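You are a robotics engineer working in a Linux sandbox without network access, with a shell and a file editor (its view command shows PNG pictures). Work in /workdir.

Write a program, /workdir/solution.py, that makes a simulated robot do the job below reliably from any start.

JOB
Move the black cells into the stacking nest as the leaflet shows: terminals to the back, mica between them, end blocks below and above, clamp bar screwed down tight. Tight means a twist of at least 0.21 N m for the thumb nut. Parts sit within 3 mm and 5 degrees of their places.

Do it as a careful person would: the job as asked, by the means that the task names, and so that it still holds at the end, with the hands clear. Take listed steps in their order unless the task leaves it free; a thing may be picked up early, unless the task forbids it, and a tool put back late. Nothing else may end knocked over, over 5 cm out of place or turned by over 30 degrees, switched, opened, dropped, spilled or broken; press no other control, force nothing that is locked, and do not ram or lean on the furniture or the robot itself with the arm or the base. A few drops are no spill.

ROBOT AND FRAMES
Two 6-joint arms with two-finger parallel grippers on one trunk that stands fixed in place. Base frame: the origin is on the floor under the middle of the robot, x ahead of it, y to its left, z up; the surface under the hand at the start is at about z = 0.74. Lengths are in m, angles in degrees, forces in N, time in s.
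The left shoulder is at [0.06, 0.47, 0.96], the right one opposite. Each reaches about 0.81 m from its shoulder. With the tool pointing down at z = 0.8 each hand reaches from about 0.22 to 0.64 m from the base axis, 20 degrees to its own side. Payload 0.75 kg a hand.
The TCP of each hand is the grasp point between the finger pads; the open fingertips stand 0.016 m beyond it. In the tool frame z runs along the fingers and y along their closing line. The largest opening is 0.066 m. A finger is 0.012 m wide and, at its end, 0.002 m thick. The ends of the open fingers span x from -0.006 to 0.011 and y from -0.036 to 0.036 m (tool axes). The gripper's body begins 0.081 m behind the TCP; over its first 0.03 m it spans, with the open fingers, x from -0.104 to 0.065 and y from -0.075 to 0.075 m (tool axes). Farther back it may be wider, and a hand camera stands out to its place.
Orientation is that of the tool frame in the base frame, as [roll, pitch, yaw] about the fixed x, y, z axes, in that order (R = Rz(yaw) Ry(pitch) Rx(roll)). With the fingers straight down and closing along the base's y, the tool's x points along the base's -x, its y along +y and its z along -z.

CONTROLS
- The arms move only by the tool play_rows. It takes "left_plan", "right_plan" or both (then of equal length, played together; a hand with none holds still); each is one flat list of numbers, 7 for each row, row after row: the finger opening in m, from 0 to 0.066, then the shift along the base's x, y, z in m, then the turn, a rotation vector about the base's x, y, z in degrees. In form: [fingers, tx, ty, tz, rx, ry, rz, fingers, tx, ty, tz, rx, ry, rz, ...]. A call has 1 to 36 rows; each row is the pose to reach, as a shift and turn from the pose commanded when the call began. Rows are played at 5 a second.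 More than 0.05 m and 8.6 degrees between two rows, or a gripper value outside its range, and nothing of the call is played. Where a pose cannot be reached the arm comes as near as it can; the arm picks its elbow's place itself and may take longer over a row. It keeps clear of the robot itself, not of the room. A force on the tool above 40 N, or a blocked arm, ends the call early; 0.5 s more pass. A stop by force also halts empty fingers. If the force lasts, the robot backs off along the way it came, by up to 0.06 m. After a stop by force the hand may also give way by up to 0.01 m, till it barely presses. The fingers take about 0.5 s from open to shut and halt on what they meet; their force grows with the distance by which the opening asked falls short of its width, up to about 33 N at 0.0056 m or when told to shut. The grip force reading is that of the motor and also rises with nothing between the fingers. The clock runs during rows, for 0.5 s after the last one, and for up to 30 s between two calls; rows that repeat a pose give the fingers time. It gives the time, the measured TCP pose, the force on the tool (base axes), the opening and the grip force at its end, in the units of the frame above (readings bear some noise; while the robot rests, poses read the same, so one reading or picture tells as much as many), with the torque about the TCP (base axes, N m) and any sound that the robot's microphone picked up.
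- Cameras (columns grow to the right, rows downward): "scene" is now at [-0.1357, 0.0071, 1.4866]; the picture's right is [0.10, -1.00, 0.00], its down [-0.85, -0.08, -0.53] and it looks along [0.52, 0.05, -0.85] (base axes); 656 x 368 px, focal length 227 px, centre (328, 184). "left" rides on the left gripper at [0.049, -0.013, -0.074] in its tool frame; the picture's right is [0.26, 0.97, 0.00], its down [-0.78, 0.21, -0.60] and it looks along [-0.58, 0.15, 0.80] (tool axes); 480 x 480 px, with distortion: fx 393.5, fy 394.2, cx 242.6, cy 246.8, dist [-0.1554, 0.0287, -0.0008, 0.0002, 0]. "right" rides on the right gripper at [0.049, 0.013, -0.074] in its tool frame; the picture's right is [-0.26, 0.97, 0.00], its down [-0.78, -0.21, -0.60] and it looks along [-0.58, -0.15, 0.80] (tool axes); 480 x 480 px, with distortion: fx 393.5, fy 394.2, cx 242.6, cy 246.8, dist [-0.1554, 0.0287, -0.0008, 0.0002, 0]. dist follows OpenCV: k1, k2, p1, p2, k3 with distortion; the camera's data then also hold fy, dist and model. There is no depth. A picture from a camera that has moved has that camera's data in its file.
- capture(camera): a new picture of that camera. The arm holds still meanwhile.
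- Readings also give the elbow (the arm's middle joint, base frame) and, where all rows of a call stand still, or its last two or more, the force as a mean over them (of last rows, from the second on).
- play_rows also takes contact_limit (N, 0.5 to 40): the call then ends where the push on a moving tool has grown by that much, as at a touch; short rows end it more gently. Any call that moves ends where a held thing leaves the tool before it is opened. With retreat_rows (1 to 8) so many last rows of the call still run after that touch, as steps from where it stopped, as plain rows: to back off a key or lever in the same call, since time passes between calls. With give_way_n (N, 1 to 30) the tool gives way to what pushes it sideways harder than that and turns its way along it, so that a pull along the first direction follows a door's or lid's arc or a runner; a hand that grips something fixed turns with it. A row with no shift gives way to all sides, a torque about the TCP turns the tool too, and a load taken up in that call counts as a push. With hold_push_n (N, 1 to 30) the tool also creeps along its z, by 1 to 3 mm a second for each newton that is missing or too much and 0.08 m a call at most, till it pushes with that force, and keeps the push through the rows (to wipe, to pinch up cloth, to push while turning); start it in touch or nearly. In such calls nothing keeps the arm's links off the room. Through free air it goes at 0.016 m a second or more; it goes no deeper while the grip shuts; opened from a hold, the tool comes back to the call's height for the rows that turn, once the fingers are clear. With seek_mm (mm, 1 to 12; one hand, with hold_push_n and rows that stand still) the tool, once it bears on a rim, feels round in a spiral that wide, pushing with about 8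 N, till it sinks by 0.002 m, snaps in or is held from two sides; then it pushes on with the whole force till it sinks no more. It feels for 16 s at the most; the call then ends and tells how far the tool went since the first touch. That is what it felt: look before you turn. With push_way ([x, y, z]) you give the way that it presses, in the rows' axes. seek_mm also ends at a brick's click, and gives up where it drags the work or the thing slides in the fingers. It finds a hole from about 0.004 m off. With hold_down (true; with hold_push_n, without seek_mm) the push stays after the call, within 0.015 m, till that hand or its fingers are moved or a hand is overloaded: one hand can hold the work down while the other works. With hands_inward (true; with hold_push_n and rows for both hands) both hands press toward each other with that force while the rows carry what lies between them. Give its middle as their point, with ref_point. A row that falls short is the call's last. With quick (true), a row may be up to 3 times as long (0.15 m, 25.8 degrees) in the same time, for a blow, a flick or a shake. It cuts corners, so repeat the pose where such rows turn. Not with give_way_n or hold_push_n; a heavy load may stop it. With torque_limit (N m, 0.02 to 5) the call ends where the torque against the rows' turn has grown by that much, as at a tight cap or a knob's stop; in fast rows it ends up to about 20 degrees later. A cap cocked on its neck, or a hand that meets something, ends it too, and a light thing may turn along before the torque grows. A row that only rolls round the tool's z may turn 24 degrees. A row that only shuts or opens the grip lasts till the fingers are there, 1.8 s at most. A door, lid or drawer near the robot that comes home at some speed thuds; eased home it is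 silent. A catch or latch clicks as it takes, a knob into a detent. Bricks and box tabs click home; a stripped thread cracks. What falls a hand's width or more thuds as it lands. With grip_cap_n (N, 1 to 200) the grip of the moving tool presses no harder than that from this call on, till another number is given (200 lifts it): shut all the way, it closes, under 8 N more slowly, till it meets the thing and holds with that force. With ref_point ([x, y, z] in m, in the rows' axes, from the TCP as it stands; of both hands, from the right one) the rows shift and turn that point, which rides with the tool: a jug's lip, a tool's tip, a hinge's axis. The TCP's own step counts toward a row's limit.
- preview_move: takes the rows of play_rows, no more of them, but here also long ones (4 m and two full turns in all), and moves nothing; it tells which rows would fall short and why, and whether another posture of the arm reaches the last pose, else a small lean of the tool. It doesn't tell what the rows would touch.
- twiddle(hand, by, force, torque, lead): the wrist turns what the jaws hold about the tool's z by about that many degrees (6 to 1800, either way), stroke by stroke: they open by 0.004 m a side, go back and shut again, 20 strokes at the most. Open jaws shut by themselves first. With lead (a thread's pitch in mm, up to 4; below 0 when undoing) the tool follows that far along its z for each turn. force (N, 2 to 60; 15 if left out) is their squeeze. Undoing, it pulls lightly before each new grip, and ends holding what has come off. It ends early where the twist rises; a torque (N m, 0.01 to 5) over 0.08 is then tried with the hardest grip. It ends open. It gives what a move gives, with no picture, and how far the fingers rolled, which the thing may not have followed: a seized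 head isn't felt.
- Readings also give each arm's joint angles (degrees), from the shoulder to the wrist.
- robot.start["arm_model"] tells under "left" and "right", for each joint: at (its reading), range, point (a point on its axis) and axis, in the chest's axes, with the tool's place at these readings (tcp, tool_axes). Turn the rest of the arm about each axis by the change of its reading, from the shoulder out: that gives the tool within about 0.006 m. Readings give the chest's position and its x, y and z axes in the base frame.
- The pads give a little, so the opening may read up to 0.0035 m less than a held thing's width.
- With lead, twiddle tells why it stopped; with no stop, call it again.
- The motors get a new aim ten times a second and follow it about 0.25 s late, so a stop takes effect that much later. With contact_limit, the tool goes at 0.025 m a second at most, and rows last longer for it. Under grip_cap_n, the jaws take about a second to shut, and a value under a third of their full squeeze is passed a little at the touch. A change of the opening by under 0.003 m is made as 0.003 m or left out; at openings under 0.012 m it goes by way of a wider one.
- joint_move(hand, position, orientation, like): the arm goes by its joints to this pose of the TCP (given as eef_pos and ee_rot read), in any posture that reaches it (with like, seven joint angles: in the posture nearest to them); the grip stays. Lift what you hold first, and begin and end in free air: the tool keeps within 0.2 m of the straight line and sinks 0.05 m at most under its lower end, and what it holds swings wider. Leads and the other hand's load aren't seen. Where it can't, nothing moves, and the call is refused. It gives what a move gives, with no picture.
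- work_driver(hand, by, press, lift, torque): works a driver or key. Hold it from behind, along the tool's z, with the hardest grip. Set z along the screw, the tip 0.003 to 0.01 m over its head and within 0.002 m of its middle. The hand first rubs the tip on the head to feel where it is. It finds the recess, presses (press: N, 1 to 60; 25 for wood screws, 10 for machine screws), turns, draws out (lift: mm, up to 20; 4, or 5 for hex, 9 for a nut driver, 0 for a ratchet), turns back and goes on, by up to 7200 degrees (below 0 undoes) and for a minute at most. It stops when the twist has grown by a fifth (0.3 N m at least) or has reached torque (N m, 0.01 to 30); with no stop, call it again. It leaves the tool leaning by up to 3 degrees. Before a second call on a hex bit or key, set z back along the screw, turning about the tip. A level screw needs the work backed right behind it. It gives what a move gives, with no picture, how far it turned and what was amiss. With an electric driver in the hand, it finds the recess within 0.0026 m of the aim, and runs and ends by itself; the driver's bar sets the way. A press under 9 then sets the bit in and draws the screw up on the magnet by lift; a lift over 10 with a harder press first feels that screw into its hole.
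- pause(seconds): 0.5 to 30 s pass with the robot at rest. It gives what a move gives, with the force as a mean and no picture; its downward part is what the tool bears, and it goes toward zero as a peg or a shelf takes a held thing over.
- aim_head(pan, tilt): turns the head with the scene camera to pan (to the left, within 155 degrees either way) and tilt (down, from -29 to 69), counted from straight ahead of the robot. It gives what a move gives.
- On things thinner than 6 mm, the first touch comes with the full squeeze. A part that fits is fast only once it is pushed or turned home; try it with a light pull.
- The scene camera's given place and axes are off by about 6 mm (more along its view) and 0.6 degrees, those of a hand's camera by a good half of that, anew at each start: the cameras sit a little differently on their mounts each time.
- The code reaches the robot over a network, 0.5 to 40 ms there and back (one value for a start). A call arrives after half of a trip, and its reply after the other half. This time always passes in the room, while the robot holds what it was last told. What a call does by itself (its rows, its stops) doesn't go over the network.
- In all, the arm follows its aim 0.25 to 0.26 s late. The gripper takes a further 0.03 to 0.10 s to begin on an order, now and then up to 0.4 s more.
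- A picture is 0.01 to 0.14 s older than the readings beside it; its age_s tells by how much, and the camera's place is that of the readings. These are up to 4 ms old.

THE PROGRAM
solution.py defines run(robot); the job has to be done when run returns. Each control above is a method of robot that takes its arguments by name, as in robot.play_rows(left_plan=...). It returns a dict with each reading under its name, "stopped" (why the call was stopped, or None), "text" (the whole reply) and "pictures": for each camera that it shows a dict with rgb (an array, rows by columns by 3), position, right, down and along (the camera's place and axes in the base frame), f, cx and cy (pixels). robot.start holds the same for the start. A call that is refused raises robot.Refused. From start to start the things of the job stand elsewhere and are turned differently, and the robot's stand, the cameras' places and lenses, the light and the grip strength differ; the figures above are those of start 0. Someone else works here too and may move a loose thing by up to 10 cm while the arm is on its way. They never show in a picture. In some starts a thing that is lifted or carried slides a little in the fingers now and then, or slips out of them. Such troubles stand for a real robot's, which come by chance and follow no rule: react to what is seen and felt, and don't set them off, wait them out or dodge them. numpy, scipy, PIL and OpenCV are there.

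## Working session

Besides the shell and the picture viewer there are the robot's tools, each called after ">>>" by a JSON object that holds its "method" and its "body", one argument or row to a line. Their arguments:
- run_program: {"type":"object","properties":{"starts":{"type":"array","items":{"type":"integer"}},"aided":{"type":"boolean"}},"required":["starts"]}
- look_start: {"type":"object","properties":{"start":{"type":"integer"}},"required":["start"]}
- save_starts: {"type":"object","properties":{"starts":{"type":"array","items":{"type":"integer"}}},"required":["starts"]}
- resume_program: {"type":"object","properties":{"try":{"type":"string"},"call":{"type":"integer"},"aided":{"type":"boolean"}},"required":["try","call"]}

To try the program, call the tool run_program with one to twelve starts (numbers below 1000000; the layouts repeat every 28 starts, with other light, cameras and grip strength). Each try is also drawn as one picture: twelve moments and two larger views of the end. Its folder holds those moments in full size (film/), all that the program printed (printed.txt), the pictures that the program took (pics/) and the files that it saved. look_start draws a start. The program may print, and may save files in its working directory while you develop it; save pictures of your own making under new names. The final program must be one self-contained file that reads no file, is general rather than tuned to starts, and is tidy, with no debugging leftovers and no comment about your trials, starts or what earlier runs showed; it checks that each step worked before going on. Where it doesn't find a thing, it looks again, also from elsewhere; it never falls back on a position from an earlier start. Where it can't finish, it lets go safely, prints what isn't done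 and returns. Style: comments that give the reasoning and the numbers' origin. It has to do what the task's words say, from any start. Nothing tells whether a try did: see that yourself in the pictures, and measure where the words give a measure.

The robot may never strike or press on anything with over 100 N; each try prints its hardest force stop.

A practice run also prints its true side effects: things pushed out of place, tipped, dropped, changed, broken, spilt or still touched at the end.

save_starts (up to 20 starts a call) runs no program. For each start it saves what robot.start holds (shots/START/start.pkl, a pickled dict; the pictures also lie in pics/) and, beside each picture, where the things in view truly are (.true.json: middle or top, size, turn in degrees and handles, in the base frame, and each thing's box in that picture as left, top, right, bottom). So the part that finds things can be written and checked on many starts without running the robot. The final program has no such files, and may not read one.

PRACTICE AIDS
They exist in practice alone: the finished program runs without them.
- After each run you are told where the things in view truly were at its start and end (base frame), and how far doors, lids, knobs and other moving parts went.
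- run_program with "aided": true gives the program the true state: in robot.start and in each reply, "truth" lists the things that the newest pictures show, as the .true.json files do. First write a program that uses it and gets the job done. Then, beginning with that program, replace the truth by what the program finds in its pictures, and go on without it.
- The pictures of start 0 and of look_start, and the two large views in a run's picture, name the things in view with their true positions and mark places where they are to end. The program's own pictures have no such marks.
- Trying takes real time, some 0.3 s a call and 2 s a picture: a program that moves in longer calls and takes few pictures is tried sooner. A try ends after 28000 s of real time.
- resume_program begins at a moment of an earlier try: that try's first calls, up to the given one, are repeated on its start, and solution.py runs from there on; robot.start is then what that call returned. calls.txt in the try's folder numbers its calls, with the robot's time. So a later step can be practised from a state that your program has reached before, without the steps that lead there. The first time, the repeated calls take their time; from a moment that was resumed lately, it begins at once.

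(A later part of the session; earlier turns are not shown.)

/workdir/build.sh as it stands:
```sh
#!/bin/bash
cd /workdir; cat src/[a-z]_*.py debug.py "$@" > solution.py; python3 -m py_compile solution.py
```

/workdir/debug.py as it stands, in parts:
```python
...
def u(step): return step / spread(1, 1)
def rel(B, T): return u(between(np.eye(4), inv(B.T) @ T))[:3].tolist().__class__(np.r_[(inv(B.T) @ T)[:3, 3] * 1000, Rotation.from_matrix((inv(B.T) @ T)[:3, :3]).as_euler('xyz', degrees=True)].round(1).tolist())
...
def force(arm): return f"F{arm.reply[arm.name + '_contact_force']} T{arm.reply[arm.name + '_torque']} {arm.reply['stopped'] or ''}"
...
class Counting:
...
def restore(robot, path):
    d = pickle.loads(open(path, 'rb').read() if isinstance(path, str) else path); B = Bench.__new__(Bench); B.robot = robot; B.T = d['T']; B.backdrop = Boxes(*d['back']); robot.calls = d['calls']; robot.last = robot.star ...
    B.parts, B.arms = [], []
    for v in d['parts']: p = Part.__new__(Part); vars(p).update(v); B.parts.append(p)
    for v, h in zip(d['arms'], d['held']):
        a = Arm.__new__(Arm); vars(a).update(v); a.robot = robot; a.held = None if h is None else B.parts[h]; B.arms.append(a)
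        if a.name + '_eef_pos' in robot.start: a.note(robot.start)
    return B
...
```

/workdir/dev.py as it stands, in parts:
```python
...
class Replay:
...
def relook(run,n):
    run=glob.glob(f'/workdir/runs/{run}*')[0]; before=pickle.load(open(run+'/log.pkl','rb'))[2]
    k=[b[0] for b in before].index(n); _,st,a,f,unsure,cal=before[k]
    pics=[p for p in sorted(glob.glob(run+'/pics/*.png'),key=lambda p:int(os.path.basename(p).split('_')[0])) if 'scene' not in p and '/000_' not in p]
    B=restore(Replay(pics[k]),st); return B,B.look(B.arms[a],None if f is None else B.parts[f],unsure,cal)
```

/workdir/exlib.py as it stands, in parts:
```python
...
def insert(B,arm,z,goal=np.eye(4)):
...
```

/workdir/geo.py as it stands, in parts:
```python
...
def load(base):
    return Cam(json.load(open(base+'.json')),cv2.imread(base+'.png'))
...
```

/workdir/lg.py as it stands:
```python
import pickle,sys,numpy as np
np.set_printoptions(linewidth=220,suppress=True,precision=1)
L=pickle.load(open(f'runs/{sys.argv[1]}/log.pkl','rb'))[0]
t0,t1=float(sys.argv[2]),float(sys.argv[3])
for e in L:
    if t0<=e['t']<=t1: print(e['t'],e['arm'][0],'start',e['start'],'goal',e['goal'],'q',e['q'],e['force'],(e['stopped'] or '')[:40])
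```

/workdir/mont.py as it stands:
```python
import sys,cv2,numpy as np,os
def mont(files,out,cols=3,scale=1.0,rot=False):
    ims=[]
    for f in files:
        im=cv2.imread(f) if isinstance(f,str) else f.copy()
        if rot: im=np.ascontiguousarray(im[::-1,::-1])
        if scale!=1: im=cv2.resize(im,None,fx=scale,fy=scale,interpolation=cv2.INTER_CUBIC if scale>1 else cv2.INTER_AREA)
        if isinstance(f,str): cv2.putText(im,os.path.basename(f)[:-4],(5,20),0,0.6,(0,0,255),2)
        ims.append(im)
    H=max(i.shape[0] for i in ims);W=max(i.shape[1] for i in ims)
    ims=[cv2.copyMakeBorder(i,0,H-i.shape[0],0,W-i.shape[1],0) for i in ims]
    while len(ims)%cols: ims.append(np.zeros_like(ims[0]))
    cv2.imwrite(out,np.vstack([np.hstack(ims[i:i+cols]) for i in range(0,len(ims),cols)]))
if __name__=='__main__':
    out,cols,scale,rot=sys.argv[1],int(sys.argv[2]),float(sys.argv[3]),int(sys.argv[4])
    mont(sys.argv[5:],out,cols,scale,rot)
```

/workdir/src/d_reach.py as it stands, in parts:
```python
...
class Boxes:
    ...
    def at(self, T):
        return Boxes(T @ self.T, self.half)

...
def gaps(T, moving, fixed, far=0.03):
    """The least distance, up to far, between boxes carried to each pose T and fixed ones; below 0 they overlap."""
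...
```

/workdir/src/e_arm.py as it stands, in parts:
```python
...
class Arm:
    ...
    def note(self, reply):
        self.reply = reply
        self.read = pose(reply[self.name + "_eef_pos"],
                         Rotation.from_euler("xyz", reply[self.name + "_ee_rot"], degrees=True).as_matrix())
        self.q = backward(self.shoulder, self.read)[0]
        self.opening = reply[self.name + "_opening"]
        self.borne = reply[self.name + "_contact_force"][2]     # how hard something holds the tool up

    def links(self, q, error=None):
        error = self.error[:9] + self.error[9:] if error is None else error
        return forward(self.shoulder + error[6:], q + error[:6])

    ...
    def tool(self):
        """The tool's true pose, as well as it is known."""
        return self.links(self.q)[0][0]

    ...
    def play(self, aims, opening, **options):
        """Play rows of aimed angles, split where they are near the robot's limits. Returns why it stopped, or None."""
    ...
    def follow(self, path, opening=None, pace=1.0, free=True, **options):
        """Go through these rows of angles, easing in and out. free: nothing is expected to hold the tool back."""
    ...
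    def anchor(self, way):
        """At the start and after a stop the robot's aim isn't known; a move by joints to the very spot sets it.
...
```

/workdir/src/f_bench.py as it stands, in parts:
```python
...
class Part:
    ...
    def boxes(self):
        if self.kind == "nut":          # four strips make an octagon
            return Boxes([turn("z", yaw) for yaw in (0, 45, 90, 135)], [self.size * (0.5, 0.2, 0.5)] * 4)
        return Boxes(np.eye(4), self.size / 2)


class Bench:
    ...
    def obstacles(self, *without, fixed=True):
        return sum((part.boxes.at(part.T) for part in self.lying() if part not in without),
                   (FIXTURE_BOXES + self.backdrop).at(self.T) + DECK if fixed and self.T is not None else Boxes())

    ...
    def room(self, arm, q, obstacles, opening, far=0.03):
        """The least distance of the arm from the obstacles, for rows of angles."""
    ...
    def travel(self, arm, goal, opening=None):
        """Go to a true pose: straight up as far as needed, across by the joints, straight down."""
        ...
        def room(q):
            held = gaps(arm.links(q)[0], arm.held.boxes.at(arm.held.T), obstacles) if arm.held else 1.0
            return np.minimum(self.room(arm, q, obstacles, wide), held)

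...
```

View /workdir/tmp/m.png

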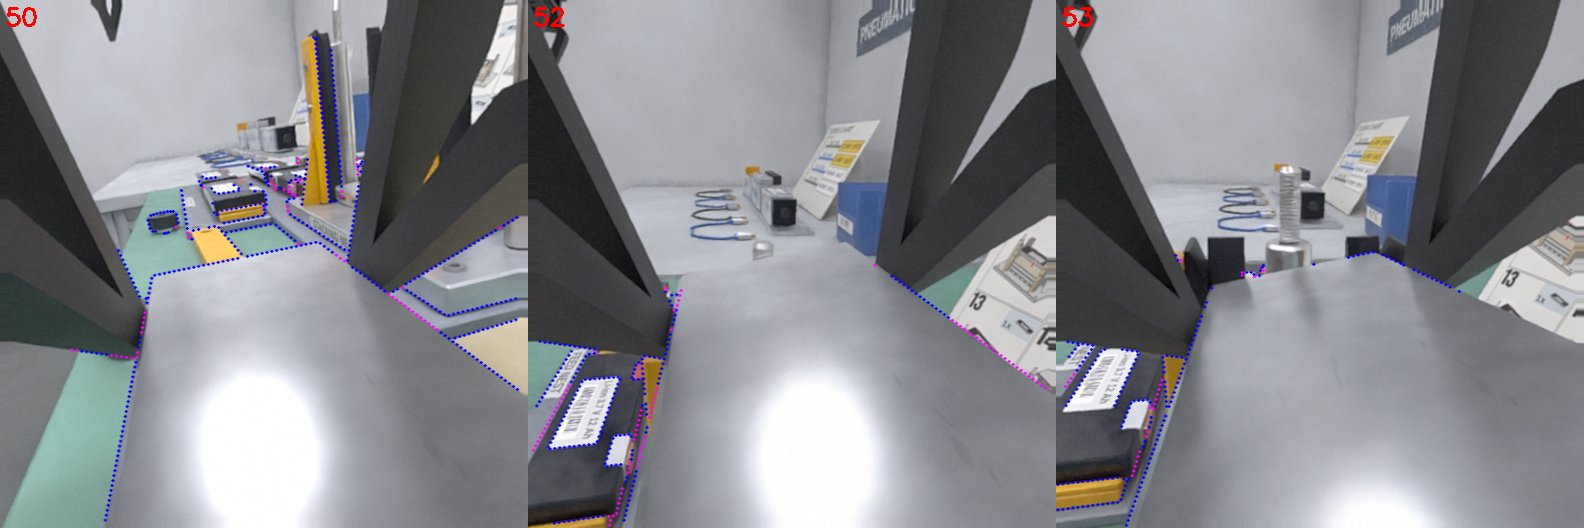

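```bash
cd /workdir && grep -n "^ *1[78][0-9]\b" runs/026_start45/calls.txt | sed -n 7,18p | cut -c1-200; python3 lg.py 026_start45 338 362 | cut -c1-200; python3 mont.py tmp/m.png 2 1 0 runs/026_start45/v054.jpg runs/026_start45/v030.jpg
```

```text
176:176 361.3 s play_rows
177:177 361.3 s capture
178:178 364.2 s play_rows
179:179 364.2 s capture
180:180 367.8 s play_rows
181:181 367.8 s capture
182:182 370.2 s play_rows
183:183 371.9 s play_rows
184:184 372.6 s joint_move
185:185 374.5 s play_rows
186:186 374.5 s capture
187:187 381.8 s play_rows
342.9 r start [ 50.8  59.   62.3 -21.7  85.7 144.5] goal [  30.    39.   103.3   62.6   33.9 -115.7] q [  30.    38.7  103.3   62.9   33.8 -116.2] [0.2, 0.8, 1.7] 
350.4 r start [  30.2   38.6  103.5   63.2   33.5 -116.4] goal [  30.9   40.9  102.4   63.    33.  -115.5] q [  30.8   41.   102.4   63.1   32.9 -115.9] [-2.6, -1.9, 2.3] 
352.3 r start [  31.    40.8  102.7   63.3   32.7 -116. ] goal [  30.8   44.3  102.4   68.3   31.8 -121.7] q [  30.7   44.2  102.    67.2   32.1 -120.9] [-4.4, -3.1, 5.2] 
355.6 r start [  30.8   44.2  101.9   68.1   31.6 -121. ] goal [  30.8   38.8  102.2   61.1   33.8 -112.6] q [  30.8   39.   102.1   61.    33.6 -112.7] [3.0, 2.4, -5.1] 
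361.3 r start [  30.9   38.9  102.3   61.4   33.4 -113. ] goal [ 42.7  70.   15.3  21.4  63.1 -57.5] q [ 42.7  71.   14.4  21.1  63.9 -57.1] [8.4, 8.3, -1.6] 
```

```bash
cd /workdir && sed -n 168,232p runs/026_start29/printed.txt | grep -v "candidate\|   fit\|  look" | cut -c1-150; sed -n 459,512p runs/026_start29/printed.txt | grep -v "candidate\|   fit\|take " | cut -c1-150
```

```text
    take mica right lean39.0 tilt0.0 yaw180.0 x-0.0 al48.0 d-1.0 off [ 1.3  0.7 19.7  0.2  0.3  0.4]
    at grip [ 0.4 -0.7 -0.8 -0.1  0.1 -0.1] touch True F[-3.1, -0.7, 2.4] T[0.06, 0.03, 0.0] 
    opening 0.051 33.2
    held lean38.8 tilt-0.2 yaw-179.6 x-0.1 al47.8 d-2.2 at [-52.0, -215.4, 45.6, -0.2, -0.1, -1.9] 0.051
    to seat [inf] [0.0, 0.0, 49.5, 0.0, 0.0, 0.0]
    lay mica [-140.0, -195.0, 11.5, 0.0, 0.0, 180.0] [6.8]
    held lean38.8 tilt-0.2 yaw-179.6 x-0.2 al47.9 d-2.2 at [-141.6, -192.1, 47.4, -0.8, -0.2, -179.9] 0.051
    held lean38.9 tilt-0.2 yaw-179.6 x-0.2 al47.4 d-2.1 at [-141.3, -193.2, 21.8, -0.2, -0.3, -179.8] 0.051
      lower [-0.8 -0.2  3.3 -0.3 -0.4  0.1] F[-1.3, 0.0, 10.0] T[0.15, 0.1, -0.07] 
      lower [ 0.7  1.2  3.1 -0.2 -0.3 -0.1] F[-5.5, -6.2, 10.9] T[-0.09, -0.09, 0.02] 
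      lower [ 0.8  1.1  3.1 -0.2 -0.3 -0.1] F[0.0, 0.9, 13.8] T[-0.01, -0.06, 0.0] 
    laid [-139.0, -194.0, 14.4, 0.2, 0.3, 179.9] F[0.0, 0.9, 13.8] T[-0.01, -0.06, 0.0] 
    rests [-140.6, -194.4, 14.5, -0.6, 0.1, 180.0] 0.93
    take mica right lean39.0 tilt0.0 yaw180.0 x-0.0 al48.0 d-4.0 off [ 1.   0.9 31.4  0.3  0.2  0.1]
    take mica right lean39.0 tilt0.0 yaw180.0 x-0.0 al48.0 d-4.0 off [ 0.9  0.5 19.1  0.3  0.   0.2]
    at grip [-0.7 -0.3 -0.6 -0.3  0.  -0. ] touch False F[-2.3, -3.0, 2.4] T[-0.1, 0.08, -0.09] 
    opening 0.051 32.9
    held lean39.3 tilt0.1 yaw-179.1 x-0.2 al47.3 d-4.2 at [-140.8, -194.6, 48.7, -0.5, 0.7, 178.8] 0.051
    to seat [inf] [0.0, 0.0, 49.5, 0.0, 0.0, 0.0]
    lay mica [-140.0, -195.0, 11.5, 0.0, 0.0, 180.0] [6.7]
    held lean39.3 tilt0.1 yaw-179.1 x-0.2 al47.4 d-4.3 at [-141.7, -191.9, 41.0, -0.1, -0.1, -179.7] 0.051
    held lean39.3 tilt0.1 yaw-179.1 x-0.2 al47.3 d-4.2 at [-142.0, -194.5, 21.6, 0.1, -0.3, -179.8] 0.051
      lower [ 0.1 -0.4  2.3 -0.2 -0.1  0.1] F[-5.3, -2.7, 7.0] T[0.09, -0.04, -0.03] 
    laid [-140.0, -195.4, 13.6, 0.2, 0.1, -179.9] F[-5.3, -2.7, 7.0] T[0.09, -0.04, -0.03] 
    rests [-141.8, -195.6, 14.0, -0.5, 0.2, -179.8] 0.94
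    take mica right lean39.0 tilt0.0 yaw180.0 x0.0 al48.0 d-4.0 off [ 2.   0.  30.   0.4  0.2  0.2]
    take mica right lean39.0 tilt0.0 yaw180.0 x0.0 al48.0 d-4.0 off [ 1.1  1.2 19.7  0.3  0.   0.2]
    at grip [ 0.9 -0.9  0.4 -0.3 -0.  -0.1] touch False F[-3.7, -2.9, 2.4] T[-0.12, 0.01, -0.05] 
    opening 0.051 33.1
    held lean39.1 tilt-0.1 yaw-179.8 x-0.1 al48.1 d-4.0 at [-140.9, -195.7, 49.5, -0.1, 0.4, 179.5] 0.051
    to seat [inf] [0.0, 0.0, 49.5, 0.0, 0.0, 0.0]
    lay mica [-140.0, -195.0, 11.5, 0.0, 0.0, 180.0] [6.8]
    held lean39.1 tilt0.1 yaw-179.8 x-0.2 al48.2 d-4.1 at [-141.4, -191.9, 42.1, -0.4, -0.1, -179.8] 0.051
    held lean39.2 tilt-0.0 yaw-179.8 x-0.2 al47.8 d-4.0 at [-141.7, -194.8, 22.3, -0.1, -0.3, -179.8] 0.051
      lower [ 1.8  1.8  2.7  0.5 -0.3 -0.2] F[-3.1, -3.8, 3.1] T[0.01, 0.03, -0.05] 
      lower [ 1.3  1.1  2.2 -0.1 -0.5  0.4] F[6.2, 6.3, 10.2] T[0.14, 0.23, -0.19] 
    laid [-138.9, -193.9, 13.6, 0.1, 0.5, -179.6] F[6.2, 6.3, 10.2] T[0.14, 0.23, -0.19] 
    rests [-139.8, -193.3, 14.1, -0.5, 0.5, -179.4] 0.96
    take mica right lean39.0 tilt0.0 yaw180.0 x-0.0 al48.0 d-4.0 off [ 1.9  0.6 30.8  0.2  0.1  0.2]
    take mica right lean39.0 tilt0.0 yaw180.0 x-0.0 al48.0 d-4.0 off [ 0.6  0.7 19.8  0.4  0.1  0.1]
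    at grip [ 0.8  1.   1.7  0.1 -0.3  0.2] touch False F[-1.2, -0.2, 0.9] T[-0.13, 0.03, -0.03] 
    opening 0.051 33.0
    held lean39.0 tilt-0.1 yaw-179.8 x-0.1 al46.3 d-2.8 at [-139.5, -193.9, 50.2, -0.7, 1.0, -179.8] 0.051
    to seat [inf] [0.0, 0.0, 49.5, 0.0, 0.0, 0.0]
    lay mica [-140.0, -195.0, 11.5, 0.0, 0.0, 180.0] [6.8]
  look93 c331 right fix 111/141 d=[-0.1 -0.1  0.6 -0.1  0.  -0. ] | 117/118 d=[ 0.1 -0.2 -0.   0.1 -0.1  0.1]
    at grip [-1.2 -2.3 -0.7 -0.5  0.6  0.1] touch False F[-1.8, -1.7, 1.4] T[-0.07, 0.11, -0.09] 
    opening 0.051 33.3
  look94 c335 right fix 50/80 d=[ 0.3  0.7  0.1  0.2 -0.1  0. ] | 64/64 d=[-0.7  0.9 -0.1  0.3 -0.1  1.1]
    held lean39.4 tilt0.5 yaw1.1 x0.1 al-49.9 d-5.4 at [-140.5, -192.3, 48.8, 0.4, -0.4, -1.1] 0.051
    to seat [4.1] [0.0, 0.0, 62.9, 0.0, 12.0, 180.0]
  look95 c338 right fix 72/77 d=[ 0.9  0.1 -0.1 -0.  -0.2  0.4] | 47/49 d=[-0.1 -0.   0.1  0.   0.   0.1]
    held lean39.4 tilt0.5 yaw1.2 x0.1 al-49.8 d-5.3 at [1.2, 1.1, 176.8, -0.2, 12.5, -179.5] 0.051
  look96 c340 right fix 65/69 d=[-0.4  0.5  0.1  0.1 -0.   0.1] | 53/54 d=[-0.1  0.   0.2 -0.  -0.2  0. ]
    held lean39.2 tilt0.6 yaw1.2 x0.1 al-49.6 d-5.3 at [1.0, 0.7, 165.6, -0.1, 12.2, -179.9] 0.051
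      lower [-1.   0.4 -0.9  0.3 -0.1  0.4] F[-0.6, 0.0, 1.7] T[-0.05, 0.05, 0.05] 
  look97 c342 right fix 117/124 d=[-0.1 -0.3 -0.8 -0.1 -0.1  0.1] | 86/112 d=[ 0.  -0.1 -0.4 -0.   0.3 -0.1]
    held lean39.5 tilt0.5 yaw1.1 x0.2 al-49.9 d-5.3 at [-0.3, 0.2, 131.8, 0.3, 12.0, -179.5] 0.051
    entered [14.9 14. ] [-0.3  0.2 -1.3 -0.2 -0.1  0.4]
      lower [-0.1  0.8 25.2 -0.1 -0.4  0. ] F[2.1, 1.7, 1.7] T[-0.11, 0.08, 0.16] 
      lower [-1.   0.9  2.   0.  -0.2  0.4] F[1.2, 0.6, 4.0] T[-0.12, 0.12, 0.2] 
    release [-0.6, 0.7, 65.3, 0.3, 12.2, -179.5] F[1.2, 0.6, 4.0] T[-0.12, 0.12, 0.2]  room [4.1] [ 40.6  75.1  29.1  33.5  47.3 -68.4]
  look98 c347 right fix 410/466 d=[-0.5 -1.1 -2.3  0.1  0.4 -0.4] | 112/115 d=[ 0.2 -0.2 -0.1  0.1 -0.1  0.5]
    rests [0.2, -0.2, 49.4, -0.1, 0.1, -179.5] 0.93
CHECKPOINT 3 call 348 t=663.9,751.2 cpu=311
  look99 c351 left fix 324/349 d=[ 0.3 -0.1  0.4 -0.   0.1  0. ] | 154/177 d=[ 0.1 -2.6 -1.2  0.1 -0.3  0.8]
  look100 c354 left fix 312/338 d=[ 0.  -0.2 -0.   0.   0.  -0. ] | 173/211 d=[ 0.6 -1.2 -0.6 -0.2  0.9 -1.1]
    at grip [ 0.7  0.5  0.   0.1 -0.3  0.1] touch False F[-2.7, 1.1, 1.5] T[0.06, -0.06, 0.06] 
    opening 0.0555 32.7
  look101 c358 left fix 204/214 d=[ 0.3  0.1  0.  -0.  -0.  -0. ] | 180/233 d=[ 0.  -2.  -1.2 -1.2  0.3 -0.2]
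    held lean39.5 tilt0.8 yaw-0.9 x1.2 al-48.4 d-4.3 at [-97.9, 205.3, 54.2, 0.3, 0.2, 0.8] 0.0555
    to seat [6.2] [0.0, 0.0, 96.3, -16.0, -2.0, 0.0]
  look102 c360 left fix 0/0 d=[0. 0. 0. 0. 0. 0.] | 139/150 d=[ 1.  -0.4 -1.6  0.3 -0.1 -0.1]
    held lean39.4 tilt0.5 yaw-0.8 x1.6 al-50.2 d-5.0 at [-1.6, 1.9, 198.6, -16.3, -1.9, -0.4] 0.0555
  look103 c364 left fix 0/0 d=[-0.3 -0.1  0.3 -0.1  0.1 -0. ] | 140/155 d=[ 0.1 -0.  -0.1  0.1 -0.1 -0. ]
    held lean39.3 tilt0.4 yaw-0.8 x1.7 al-50.4 d-5.1 at [-0.6, 0.2, 177.1, -15.4, -1.0, -0.3] 0.0555
      lower [-0.2  0.5 -0.6  0.3  0.1 -0. ] F[1.5, 0.0, -0.2] T[-0.02, 0.05, -0.08] 
  look104 c366 left fix 32/40 d=[-0.5  0.1 -0.2  0.1  0.1 -0.1] | 149/174 d=[-0.  0. -0. -0.  0.  0.]
    held lean39.3 tilt0.4 yaw-0.8 x1.7 al-50.4 d-5.1 at [0.2, 0.2, 122.0, -15.7, -1.8, 0.0] 0.0555
    entered [14.9 14. ] [ 0.2  0.2 -0.5  0.3  0.2  0. ]
      lower [-0.8 -0.7 -1.4  0.3  0.  -0. ] F[1.2, 0.2, -0.2] T[-0.04, 0.04, -0.06] 
    release [-0.8, -0.5, 95.1, -15.7, -2.0, -0.0] F[1.2, 0.2, -0.2] T[-0.04, 0.04, -0.06]  room [2.7] [-35.5  75.9  26.4 -56.7  55.9  83.8]
  look105 c370 left fix 448/477 d=[-0.6  0.2 -0.1 -0.   0.   0.2] | 29/34 d=[-0.1 -0.3  1.4  1.4 -0.1 -0.1]
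    rests [-0.1, -0.3, 59.4, 1.4, -0.1, -0.1] 0.74
CHECKPOINT 4 call 371 t=822.4,784.2 cpu=347
  look106 c374 right fix 400/448 d=[-0.2  0.3  0.2  0.1  0.1 -0.2] | 134/134 d=[ 0.  -0.3 -0.5  0.1 -0.1 -0.3]
  look107 c376 right fix 444/504 d=[ 0.4  0.3 -0.   0.  -0.1 -0. ] | 155/155 d=[ 0.   0.2 -0.1  0.1  0.1  0.1]
    at grip [-1.5 -1.3 -1.  -0.3  0.3  0.1] touch False F[0.2, 0.0, 1.3] T[-0.05, 0.12, 0.06] 
    opening 0.051 32.9
  look108 c380 right fix 336/351 d=[-0.2 -0.2 -0.7 -0.   0.   0. ] | 158/162 d=[-0.8 -0.2 -0.2 -0.   0.   0.4]
    held lean21.0 tilt0.2 yaw-179.7 x-0.1 al-19.4 d-5.6 at [27.6, -215.2, 44.5, -0.0, 0.5, 1.9] 0.051
    to seat [3.] [0.0, 0.0, 90.7, -0.0, -12.0, -0.0]
  look109 c382 right fix 163/169 d=[ 0.7  0.3 -1.   0.   0.   0.3] | 97/120 d=[ 0.2  0.   0.   0.1 -0.  -0.1]
    held lean21.0 tilt0.0 yaw-179.7 x-0.1 al-19.3 d-5.5 at [-0.3, 1.1, 170.9, -0.3, -11.8, 0.3] 0.051
```

```bash
cd /workdir && python3 lg.py 026_start45 362 383 | cut -c1-200; cat dev.py | head -60; cat pl4.py
```

```text
364.2 r start [ 42.8  70.2  15.8  21.1  63.1 -57.2] goal [ 42.6  69.6  17.8  22.1  60.9 -58.8] q [ 42.6  70.   17.1  21.9  61.4 -58.6] [8.5, 8.6, -2.6] 
367.8 r start [ 42.7  69.3  18.6  21.9  60.5 -58.7] goal [ 42.6  69.7  23.2  23.4  55.9 -61.3] q [ 42.6  69.3  24.   23.6  54.8 -62. ] [4.5, 4.4, 3.2] 
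370.2 r start [ 42.7  68.8  24.9  23.6  54.2 -62.1] goal [ 42.7  68.5  19.3  22.1  59.6 -59.3] q [ 42.6  67.4  20.6  21.8  59.2 -59.3] [1.1, 1.7, -4.6] 
371.9 r start [ 42.6  67.4  20.6  21.8  59.2 -59.3] goal [  27.1   40.4  105.6   75.2   37.9 -130. ] q [ 41.4  65.6  32.3  27.4  58.9 -65.4] [-5.8, -5.6, -2.7] stopped in row 5 (right hand): the force
374.5 r start [ 41.4  65.7  32.3  27.2  58.6 -65.3] goal [ 41.8  65.8  24.5  25.3  65.3 -61. ] q [ 41.7  65.7  24.5  24.6  65.7 -60.6] [0.7, -0.9, -4.9] 
381.8 r start [ 41.8  65.2  25.5  24.7  65.1 -60.7] goal [  22.9   44.3  108.3   90.7   47.6 -148.3] q [  22.7   44.5  108.4   90.9   47.1 -148.9] [-1.9, -1.4, 0.1] 
import pickle,json,sys,time,glob
for _f in sorted(glob.glob('/workdir/src/[a-z]_*.py'))+['/workdir/debug.py']: exec(compile(open(_f).read(),_f,'exec'))
from mont import mont
def toolpose(r,h): return pose(r[h+'_eef_pos'],Rotation.from_euler('xyz',r[h+'_ee_rot'],degrees=True).as_matrix())
class Fake:
    Refused=KeyError
    def joint_move(s,**k): raise KeyError
    def __init__(s,n): s.start=pickle.load(open(f'/workdir/shots/{n}/start.pkl','rb'))
def truths(n):
    TT={}
    for c in('scene','left','right'):
        for t in json.load(open(f'/workdir/shots/{n}/pics/000_{c}.true.json'))['things']: TT[tuple(t['centre'])]=t
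    return list(TT.values())
def truebench(n):
    B=Bench(Fake(n)); TT=truths(n)
    c=np.array([t['centre'] for t in TT if t['name']=='black cell']).mean(0)
    B.T=shift(round(c[0]+0.007,2),round(c[1]-0.2935,2),0.74)
    B.parts=[Part(KIND[t['name']],truthpose(t),spread([2,2,1],[1,1,2])) for t in TT]
    for p,t in zip(B.parts,TT):
        if t['tilt']>1: p.T=B.resting(p,p.T)
    return B
def loadpic(f):
    d=json.load(open(f[:-4]+'.json')); d['rgb']=cv2.imread(f)[:,:,::-1]; return d
class Replay:
    calls=0; start={}
    def __init__(s,f): s.f=f
    def capture(s,camera): return {'pictures':{camera:loadpic(s.f)}}
def relook(run,n):
    run=glob.glob(f'/workdir/runs/{run}*')[0]; before=pickle.load(open(run+'/log.pkl','rb'))[2]
    k=[b[0] for b in before].index(n); _,st,a,f,unsure,cal=before[k]
    pics=[p for p in sorted(glob.glob(run+'/pics/*.png'),key=lambda p:int(os.path.basename(p).split('_')[0])) if 'scene' not in p and '/000_' not in p]
    B=restore(Replay(pics[k]),st); return B,B.look(B.arms[a],None if f is None else B.parts[f],unsure,cal)
from dev import *
def short(T,tool):
    w=describe(T,tool).split(); v=[float(x.lstrip('leantiyawxd')) for x in w]
    return f'L{v[0]:.0f}a{v[4]:.0f}'+(f't{v[1]:.0f}' if abs(v[1])>1 else '')+(f'k{wrap(v[2],180):.0f}' if abs(wrap(v[2],180))>1 else '')
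def sim(B,parts,to_seat=True):
    kind=parts[0].kind; seat=next_seat(B,kind); line=kind[0].upper() if kind!='bar' else 'BAR'; n=0
    for k in range(4):
        P=Plan(B,kind,seat); cost,part,arm,tool=P.choose(parts,B.arms)
        if part is None: line+=' NO WAY'; part=parts[0]; break
        n+=1; tool=reach_for(B,arm,part,part.T,tool[None])[1][0]; G=(inv(part.T)@tool)[None]; G=G if kind=='nut' else squared(G); parts=[part]
        room=B.room(arm,arm.angles(tool),B.obstacles(part),jaws_for(kind))[0]*1000
        line+=(f'[{cost:.1f}]' if k==0 else '')+f' {arm.name[0]}{short(part.T,tool)}'+(f' room{room:.0f}' if room<7 else '')+(f' b{arm.angles(tool)[0,2]:.0f}' if arm.angles(tool)[0,2]<24 else '')
        arm.held=part
        c,rl=P.to_seat(arm,G); c2,tl=P.to_spot(arm,part,G) if c[0]>LIFT+1 or not to_seat else ([np.inf],None)
        arm.held=None
        if to_seat and np.isfinite(c[0]) and c[0]<=c2[0]+1:
            d=(rl[0][2,3]-seat[2,3])*1000; t=np.degrees(np.arcsin(rl[0][2,0]))
            line+=(f' c{c[0]:.1f}' if c[0]>0.3 else '')+(f' drop{d:.0f}' if d>4 else '')+(f' tilt{t:.0f}' if abs(t)>1 else '')+(f' slope{np.degrees(np.arcsin(rl[0][2,1])):.0f}' if abs(rl[0][2,1])>0.02 else ''); break
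        if not np.isfinite(c2[0]): line+=' NO SPOT'; break
        part.T=B.resting(part,tl[0]@inv(G[0])); line+=' >'+','.join(map(str,(apply(inv(B.T),part.T[:3,3])*1000).round().astype(int)))
        if not to_seat: return line,n
    part.T,part.placed=seat,True
    return line,n
for n in map(int,sys.argv[1:]):
    B=truebench(n); t0=time.time(); out=[]
    for nut in [nut for nut in B.loose("nut") if apply(inv(B.T), nut.T[:3, 3])[0] > 0]: out.append(sim(B,[nut],False))
    for kind,_ in seats(B) if not os.environ.get("NUT") else []:
        if B.loose(kind): out.append(sim(B,B.loose(kind)))
    print('==',n,B.T[:2,3].round(2).tolist(),'legs',sum(o[1] for o in out),'t',round(time.time()-t0),' | '.join(o[0] for o in out),flush=True)
```

```bash
cd /workdir && cat > tmp/tv.py <<'E'
import sys; sys.path.insert(0,'/workdir')
from dev import *
B,v=relook('026_start45',53)
arm=B.arms[1]; L=pickle.load(open('runs/026_start45/log.pkl','rb'))[0]
e=[e for e in L if abs(e['t']-371.9)<0.1][0]
arm.q=e['start']; arm.opening=0.0517; goal=arm.links(e['goal'])[0][0]
def fol(path,*a,**k):
    print(len(path))
    for q in path[:24:2]:
        T=arm.links(q)[0][0]; print(q, rel(B,T@arm.held.T), B.room(arm,q,B.obstacles(),0.052)*1000, gaps(T,arm.held.boxes.at(arm.held.T),B.obstacles())*1000)
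arm.follow=fol
print('start',rel(B,arm.tool@arm.held.T)); print('stop',rel(B,arm.links(e['q'])[0][0]@arm.held.T), e['stopped'])
B.travel(arm,goal)
E
python3 tmp/tv.py
```

```text
  look0 c180 right fix 46/50 d=[ 0.3 -0.2  0.4 -0.1 -0.2  0.1] | 66/67 d=[-3.8 -0.2 -4.1  0.1  7.   0.1]
start [0.9, -1.7, 182.4, -6.7, -11.5, -0.4]
stop [-22.7, -21.9, 134.1, -9.2, -4.1, 3.2] stopped in row 5 (right hand): the force on the tool passed its limit at 40 N (the readings are from after the stop); the commanded pose is now the measured one
77
[ 42.6  67.5  19.7  21.6  60.  -58.9] [0.9, -1.7, 186.7, -6.7, -11.5, -0.4] [30.] [16.2]
[ 42.6  67.6  18.6  21.4  60.9 -58.5] [0.9, -1.7, 191.0, -6.7, -11.5, -0.4] [30.] [20.5]
[ 42.   65.9  21.6  22.5  60.4 -60. ] [0.0, -7.8, 192.1, -6.6, -11.0, 0.0] [30.] [21.9]
[ 41.4  64.3  24.6  23.7  60.  -61.5] [-1.2, -14.0, 193.2, -6.6, -10.4, 0.5] [30.] [23.3]
[ 40.9  62.6  27.6  24.8  59.5 -62.9] [-2.7, -20.5, 194.2, -6.5, -9.9, 0.9] [30.] [24.4]
[ 40.3  60.9  30.5  26.   59.1 -64.4] [-4.6, -27.1, 195.1, -6.3, -9.4, 1.2] [30.] [24.8]
[ 39.7  59.2  33.5  27.1  58.6 -65.9] [-6.8, -33.9, 196.0, -6.2, -8.8, 1.6] [30.] [25.1]
[ 39.2  57.5  36.5  28.3  58.2 -67.4] [-9.3, -40.8, 196.8, -6.0, -8.3, 1.9] [30.] [25.4]
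[ 38.6  55.9  39.5  29.4  57.7 -68.8] [-12.2, -48.0, 197.5, -5.8, -7.8, 2.1] [30.] [25.6]
[ 38.1  54.2  42.5  30.5  57.3 -70.3] [-15.3, -55.2, 198.2, -5.6, -7.3, 2.3] [30.] [25.8]
[ 37.5  52.5  45.5  31.7  56.8 -71.8] [-18.9, -62.6, 198.7, -5.3, -6.8, 2.5] [30.] [25.9]
[ 36.9  50.8  48.5  32.8  56.4 -73.3] [-22.7, -70.1, 199.2, -5.1, -6.3, 2.7] [30.] [25.9]
```

```bash
cd /workdir && cat > ex30.py <<'E'
def run(robot):
    robot = Counting(robot)
    before = pickle.load(open('/workdir/runs/026_start45/log.pkl','rb'))
    st = [b for b in before[2] if b[0]==53][0][1]
    B = restore(robot, st); arm = B.arms[1]
    e = [e for e in before[0] if abs(e['t']-370.2)<0.1][0]; arm.aim = e['aim']
    print('start', arm.q, arm.aim)
    arm.follow([arm.q - (0, 9, 0, 0, 0, 0)], pace=0.3); print('up', arm.q, arm.aim, force(arm))
    home = arm.q.copy()
    d = np.array([-1.3, -3.7, 7, 2.6, -1, -3.3])
    for rows in (1, 2, 4):
        a0 = arm.aim
        s = arm.play(np.array([a0 + d * (i + 1) for i in range(rows)]), 0.0); print(rows, 'moved', arm.q - home, 'asked', d * rows, arm.reply['t'], force(arm))
        arm.note(robot.pause(seconds=1.0)); print('   later', arm.q - home)
        if s: arm.anchor(np.full(6, -1))
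        arm.follow([home + (0, 1.5, 0, 0, 0, 0)], pace=0.3); arm.follow([home], pace=0.3); home = arm.q.copy()
    s = arm.follow([home + d * 10]); print('travel', arm.q - home, force(arm))
E
./build.sh ex30.py
```

```text
(no output)
```

>>> {"method": "resume_program", "body": {
  "try": "026_start45",
  "call": 182
}}

```text
start 45: the program ran to its end; ended at 399 s after 14 calls; force stops 0; side effects: st end1 is still touched; picture: runs/027_start45/film.png
truly, at the start (base frame, m): end block middle [0.376, -0.217, 0.756], turned -80.0 degrees; black cell middle [0.435, 0.207, 0.763], turned -90.0 degrees; mica strip middle [0.39, -0.385, 0.751], turned -89.0 degrees; black cell middle [0.521, 0.207, 0.763], turned 90.0 degrees; mica strip middle [0.478, -0.211, 0.751], turned -85.0 degrees; black cell middle [0.615, 0.207, 0.763], turned -90.0 degrees; mica strip middle [0.476, -0.389, 0.751], turned -90.0 degrees; black cell middle [0.435, 0.38, 0.763], turned -90.0 degrees; mica strip middle [0.56, -0.21, 0.751], turned -90.0 degrees; black cell middle [0.525, 0.38, 0.763], turned -90.0 degrees; mica strip middle [0.567, -0.379, 0.751], turned -88.0 degrees; black cell middle [0.611, 0.38, 0.763], turned 90.0 degrees; end block middle [0.637, -0.208, 0.756], turned -93.0 degrees; clamp bar middle [0.4, -0.006, 0.746], turned -86.0 degrees; thumb nut middle [0.64, -0.076, 0.749], turned 153.0 degrees; thumb nut middle [0.355, 0.178, 0.749], turned 72.0 degrees
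truly, at the end (base frame, m): end block middle [0.53, 0.001, 0.768], turned -90.0 degrees; black cell middle [0.435, 0.207, 0.763], turned -90.0 degrees; mica strip middle [0.39, -0.385, 0.751], turned -89.0 degrees; black cell middle [0.521, 0.207, 0.763], turned 90.0 degrees; mica strip middle [0.478, -0.211, 0.751], turned -85.0 degrees; black cell middle [0.615, 0.207, 0.763], turned -90.0 degrees; mica strip middle [0.476, -0.389, 0.751], turned -90.0 degrees; black cell middle [0.435, 0.38, 0.763], turned -90.0 degrees; mica strip middle [0.56, -0.21, 0.751], turned -90.0 degrees; black cell middle [0.525, 0.38, 0.763], turned -90.0 degrees; mica strip middle [0.567, -0.379, 0.751], turned -88.0 degrees; black cell middle [0.611, 0.38, 0.763], turned 90.0 degrees; end block middle [0.425, -0.178, 0.988], turned 92.0 degrees; clamp bar middle [0.4, -0.006, 0.746], turned -86.0 degrees; thumb nut middle [0.344, -0.063, 0.749], turned 40.0 degrees; thumb nut middle [0.355, 0.178, 0.749], turned 72.0 degrees
start [ 42.6  67.4  20.7  21.8  59.2 -59.3] [ 42.5  65.1  18.5  22.   59.8 -59.2]
up [ 42.5  58.6  19.1  21.6  60.  -58.8] [ 42.5  55.8  18.5  22.   59.8 -59.2] F[4.3, 4.6, -2.9] T[0.14, -0.05, -0.02] 
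1 moved [-1.5 -4.   6.8  2.8 -1.1 -3.6] asked [-1.3 -3.7  7.   2.6 -1.  -3.3] 375.1 F[8.7, 7.1, 0.5] T[-0.02, 0.03, 0.05] 
   later [-1.5 -4.1  7.4  2.9 -1.4 -3.8]
2 moved [-2.7 -7.6 15.   5.3 -2.8 -6.9] asked [-2.6 -7.4 14.   5.2 -2.  -6.6] 381.4 F[8.5, 7.8, 0.4] T[-0.01, 0.04, 0.03] 
   later [-2.6 -7.8 15.2  5.3 -2.8 -6.9]
4 moved [ -5.3 -14.2  26.6  10.5  -3.3 -13.4] asked [ -5.2 -14.8  28.   10.4  -4.  -13.2] 388.8 F[6.7, 5.2, -0.1] T[0.01, 0.03, 0.03] 
   later [ -5.2 -14.4  27.1  10.5  -3.5 -13.4]
travel [-12.9 -37.2  70.5  26.  -10.5 -33.5] F[3.8, 2.5, -2.8] T[0.02, 0.01, 0.04]
```

```bash
cd /workdir && cat > tmp/ck.py <<'E'
import sys; sys.path.insert(0,'/workdir')
from dev import *
B=restore(Replay(None),sys.argv[1])
for p in B.parts: print(p.kind,rel(B,p.T),p.placed,p.seen,round(p.share,2),u(p.sd))
E
python3 tmp/ck.py runs/026_start45/ck143.pkl; sed -n 168,262p runs/026_start45/printed.txt | grep -A1 "candidate block\|not conf" | head -40; python3 tmp/ck.py runs/026_start45/ck214.pkl | grep block
```

```text
cell [-97.8, 380.0, 22.7, 0.1, 1.6, 0.1] False 0 0.0 [1.  1.  1.  0.7 0.8 0.7]
cell [-97.6, 206.9, 22.9, 0.2, 1.4, 0.2] False 0 0.0 [1.  1.  1.  0.8 0.9 0.7]
cell [82.7, 207.4, 24.2, -0.4, 0.6, -0.3] False 0 0.0 [1.  1.  1.  0.8 0.7 0.7]
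cell [-7.9, 379.6, 23.7, 0.6, 1.5, 0.3] False 0 0.0 [1.  1.  1.  0.7 0.8 0.7]
cell [-7.8, 207.0, 22.5, -0.4, -2.5, -179.7] False 0 0.0 [1.  1.  1.  0.7 0.7 0.7]
cell [82.2, 380.3, 23.1, -0.7, -1.7, -179.4] False 0 0.0 [1.  1.  1.  0.7 0.9 0.7]
mica [37.4, -378.8, 11.8, 0.2, 1.7, 1.8] False 0 0.0 [1.  1.  1.  0.8 0.8 0.7]
mica [-52.1, -210.1, 11.6, -0.1, 2.2, 4.5] False 0 0.0 [1.  1.  1.3 1.5 0.8 0.8]
mica [30.1, -209.8, 11.3, 0.2, 1.4, -0.4] False 0 0.0 [1.  1.  1.  1.  1.  0.7]
mica [-53.8, -389.4, 11.2, -0.2, 1.6, 0.4] False 0 0.0 [1.  1.  1.  1.3 0.9 0.7]
mica [-140.3, -384.9, 11.2, 0.2, 0.8, 1.0] False 0 0.0 [1.  1.  1.  1.4 1.3 0.7]
block [107.7, -208.3, 13.8, 0.0, -2.8, 177.5] False 56 0.92 [1.  1.  1.  0.7 1.2 0.7]
bar [-130.4, -6.3, 5.9, -0.0, -0.3, 3.6] False 0 0.0 [1.  1.  1.1 0.7 1.7 0.7]
nut [-175.5, 177.2, 9.1, -0.0, 0.1, -0.0] False 0 0.0 [1.  1.  1.5 2.  1.9 5. ]
nut [-186.6, -63.3, 9.1, 0.0, 0.0, -0.0] False 0 0.0 [1.  1.  1.5 1.9 1.9 5. ]
block [199.9, -72.6, 41.2, 0.0, -50.5, 6.0] False 42 0.66 [1.3 5.1 1.5 1.9 2.  1.4]
      candidate block [-175.  573.] 90 0.85
        fit 0 0 [-169.7, 579.3, 6.0, 0.0, 0.0, 90.0]
      candidate block [ 101. -204.] 175 0.77
        fit 35 44 [101.7, -206.9, 16.3, 0.3, -0.1, 175.6]
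      candidate block [278. 579.] 90 0.74
      candidate block [-55. 573.] 90 0.68
        fit 0 0 [-48.4, 579.3, 6.0, 0.0, 0.0, 90.0]
      candidate block [131. 576.] 90 0.65
      candidate block [ 296. -573.] 85 0.54
      candidate bar [-145.   -9.] 5 0.84
--
      candidate block [-175.  573.] 90 0.85
        fit 0 0 [-169.7, 579.3, 6.0, 0.0, 0.0, 90.0]
      candidate block [ 101. -204.] 175 0.77
        fit 35 44 [101.4, -206.7, 16.2, 0.3, -0.1, 175.6]
      candidate block [278. 576.] 90 0.74
      candidate block [-55. 573.] 90 0.68
        fit 0 0 [-48.4, 579.3, 6.0, 0.0, 0.0, 90.0]
      candidate block [131. 576.] 90 0.66
      candidate block [ 296. -573.] 85 0.54
      candidate bar [-145.   -9.] 5 0.84
--
      candidate block [287. 570.] 90 0.83
      candidate block [-172.  564.] 90 0.82
        fit 0 0 [-163.8, 573.4, 6.0, 0.0, 0.0, 90.0]
      candidate block [113. 567.] 90 0.65
        fit 0 0 [100.1, 557.5, 47.6, -30.3, 0.0, 90.0]
      candidate block [-13. 567.] 90 0.64
        fit 0 0 [-2.2, 576.5, 6.0, 0.0, 0.0, 90.0]
      candidate block [ 284. -576.] 90 0.55
      candidate block [ 290. -441.] 85 0.52
      candidate block [-181. -567.] 90 0.63
      candidate block [-220.  516.] 0 0.53
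      candidate block [155. 471.] 90 0.49
      candidate block [ 320. -573.] 85 0.44
        fit 0 0 [300.0, -561.4, 177.7, -66.1, -13.3, 85.0]
      candidate block [ 32. -66.] 5 0.41
        fit 1 28 [24.2, -65.6, 158.3, -56.5, -36.7, 5.0]
      candidate block [-178.  582.] 105 0.35
  look31 c122 scene fix 0/0 d=[-0.1 -0.3 -3.5 -0.  -0.   0. ]
block [-139.9, -214.3, 14.7, -0.7, -0.3, -0.4] False 0 0.0 [1.  1.  1.1 1.4 1.7 0.7]
block [200.1, -72.3, 40.9, 0.0, -50.3, 6.0] False 42 0.66 [1.3 6.  1.5 1.9 2.  1.4]
```

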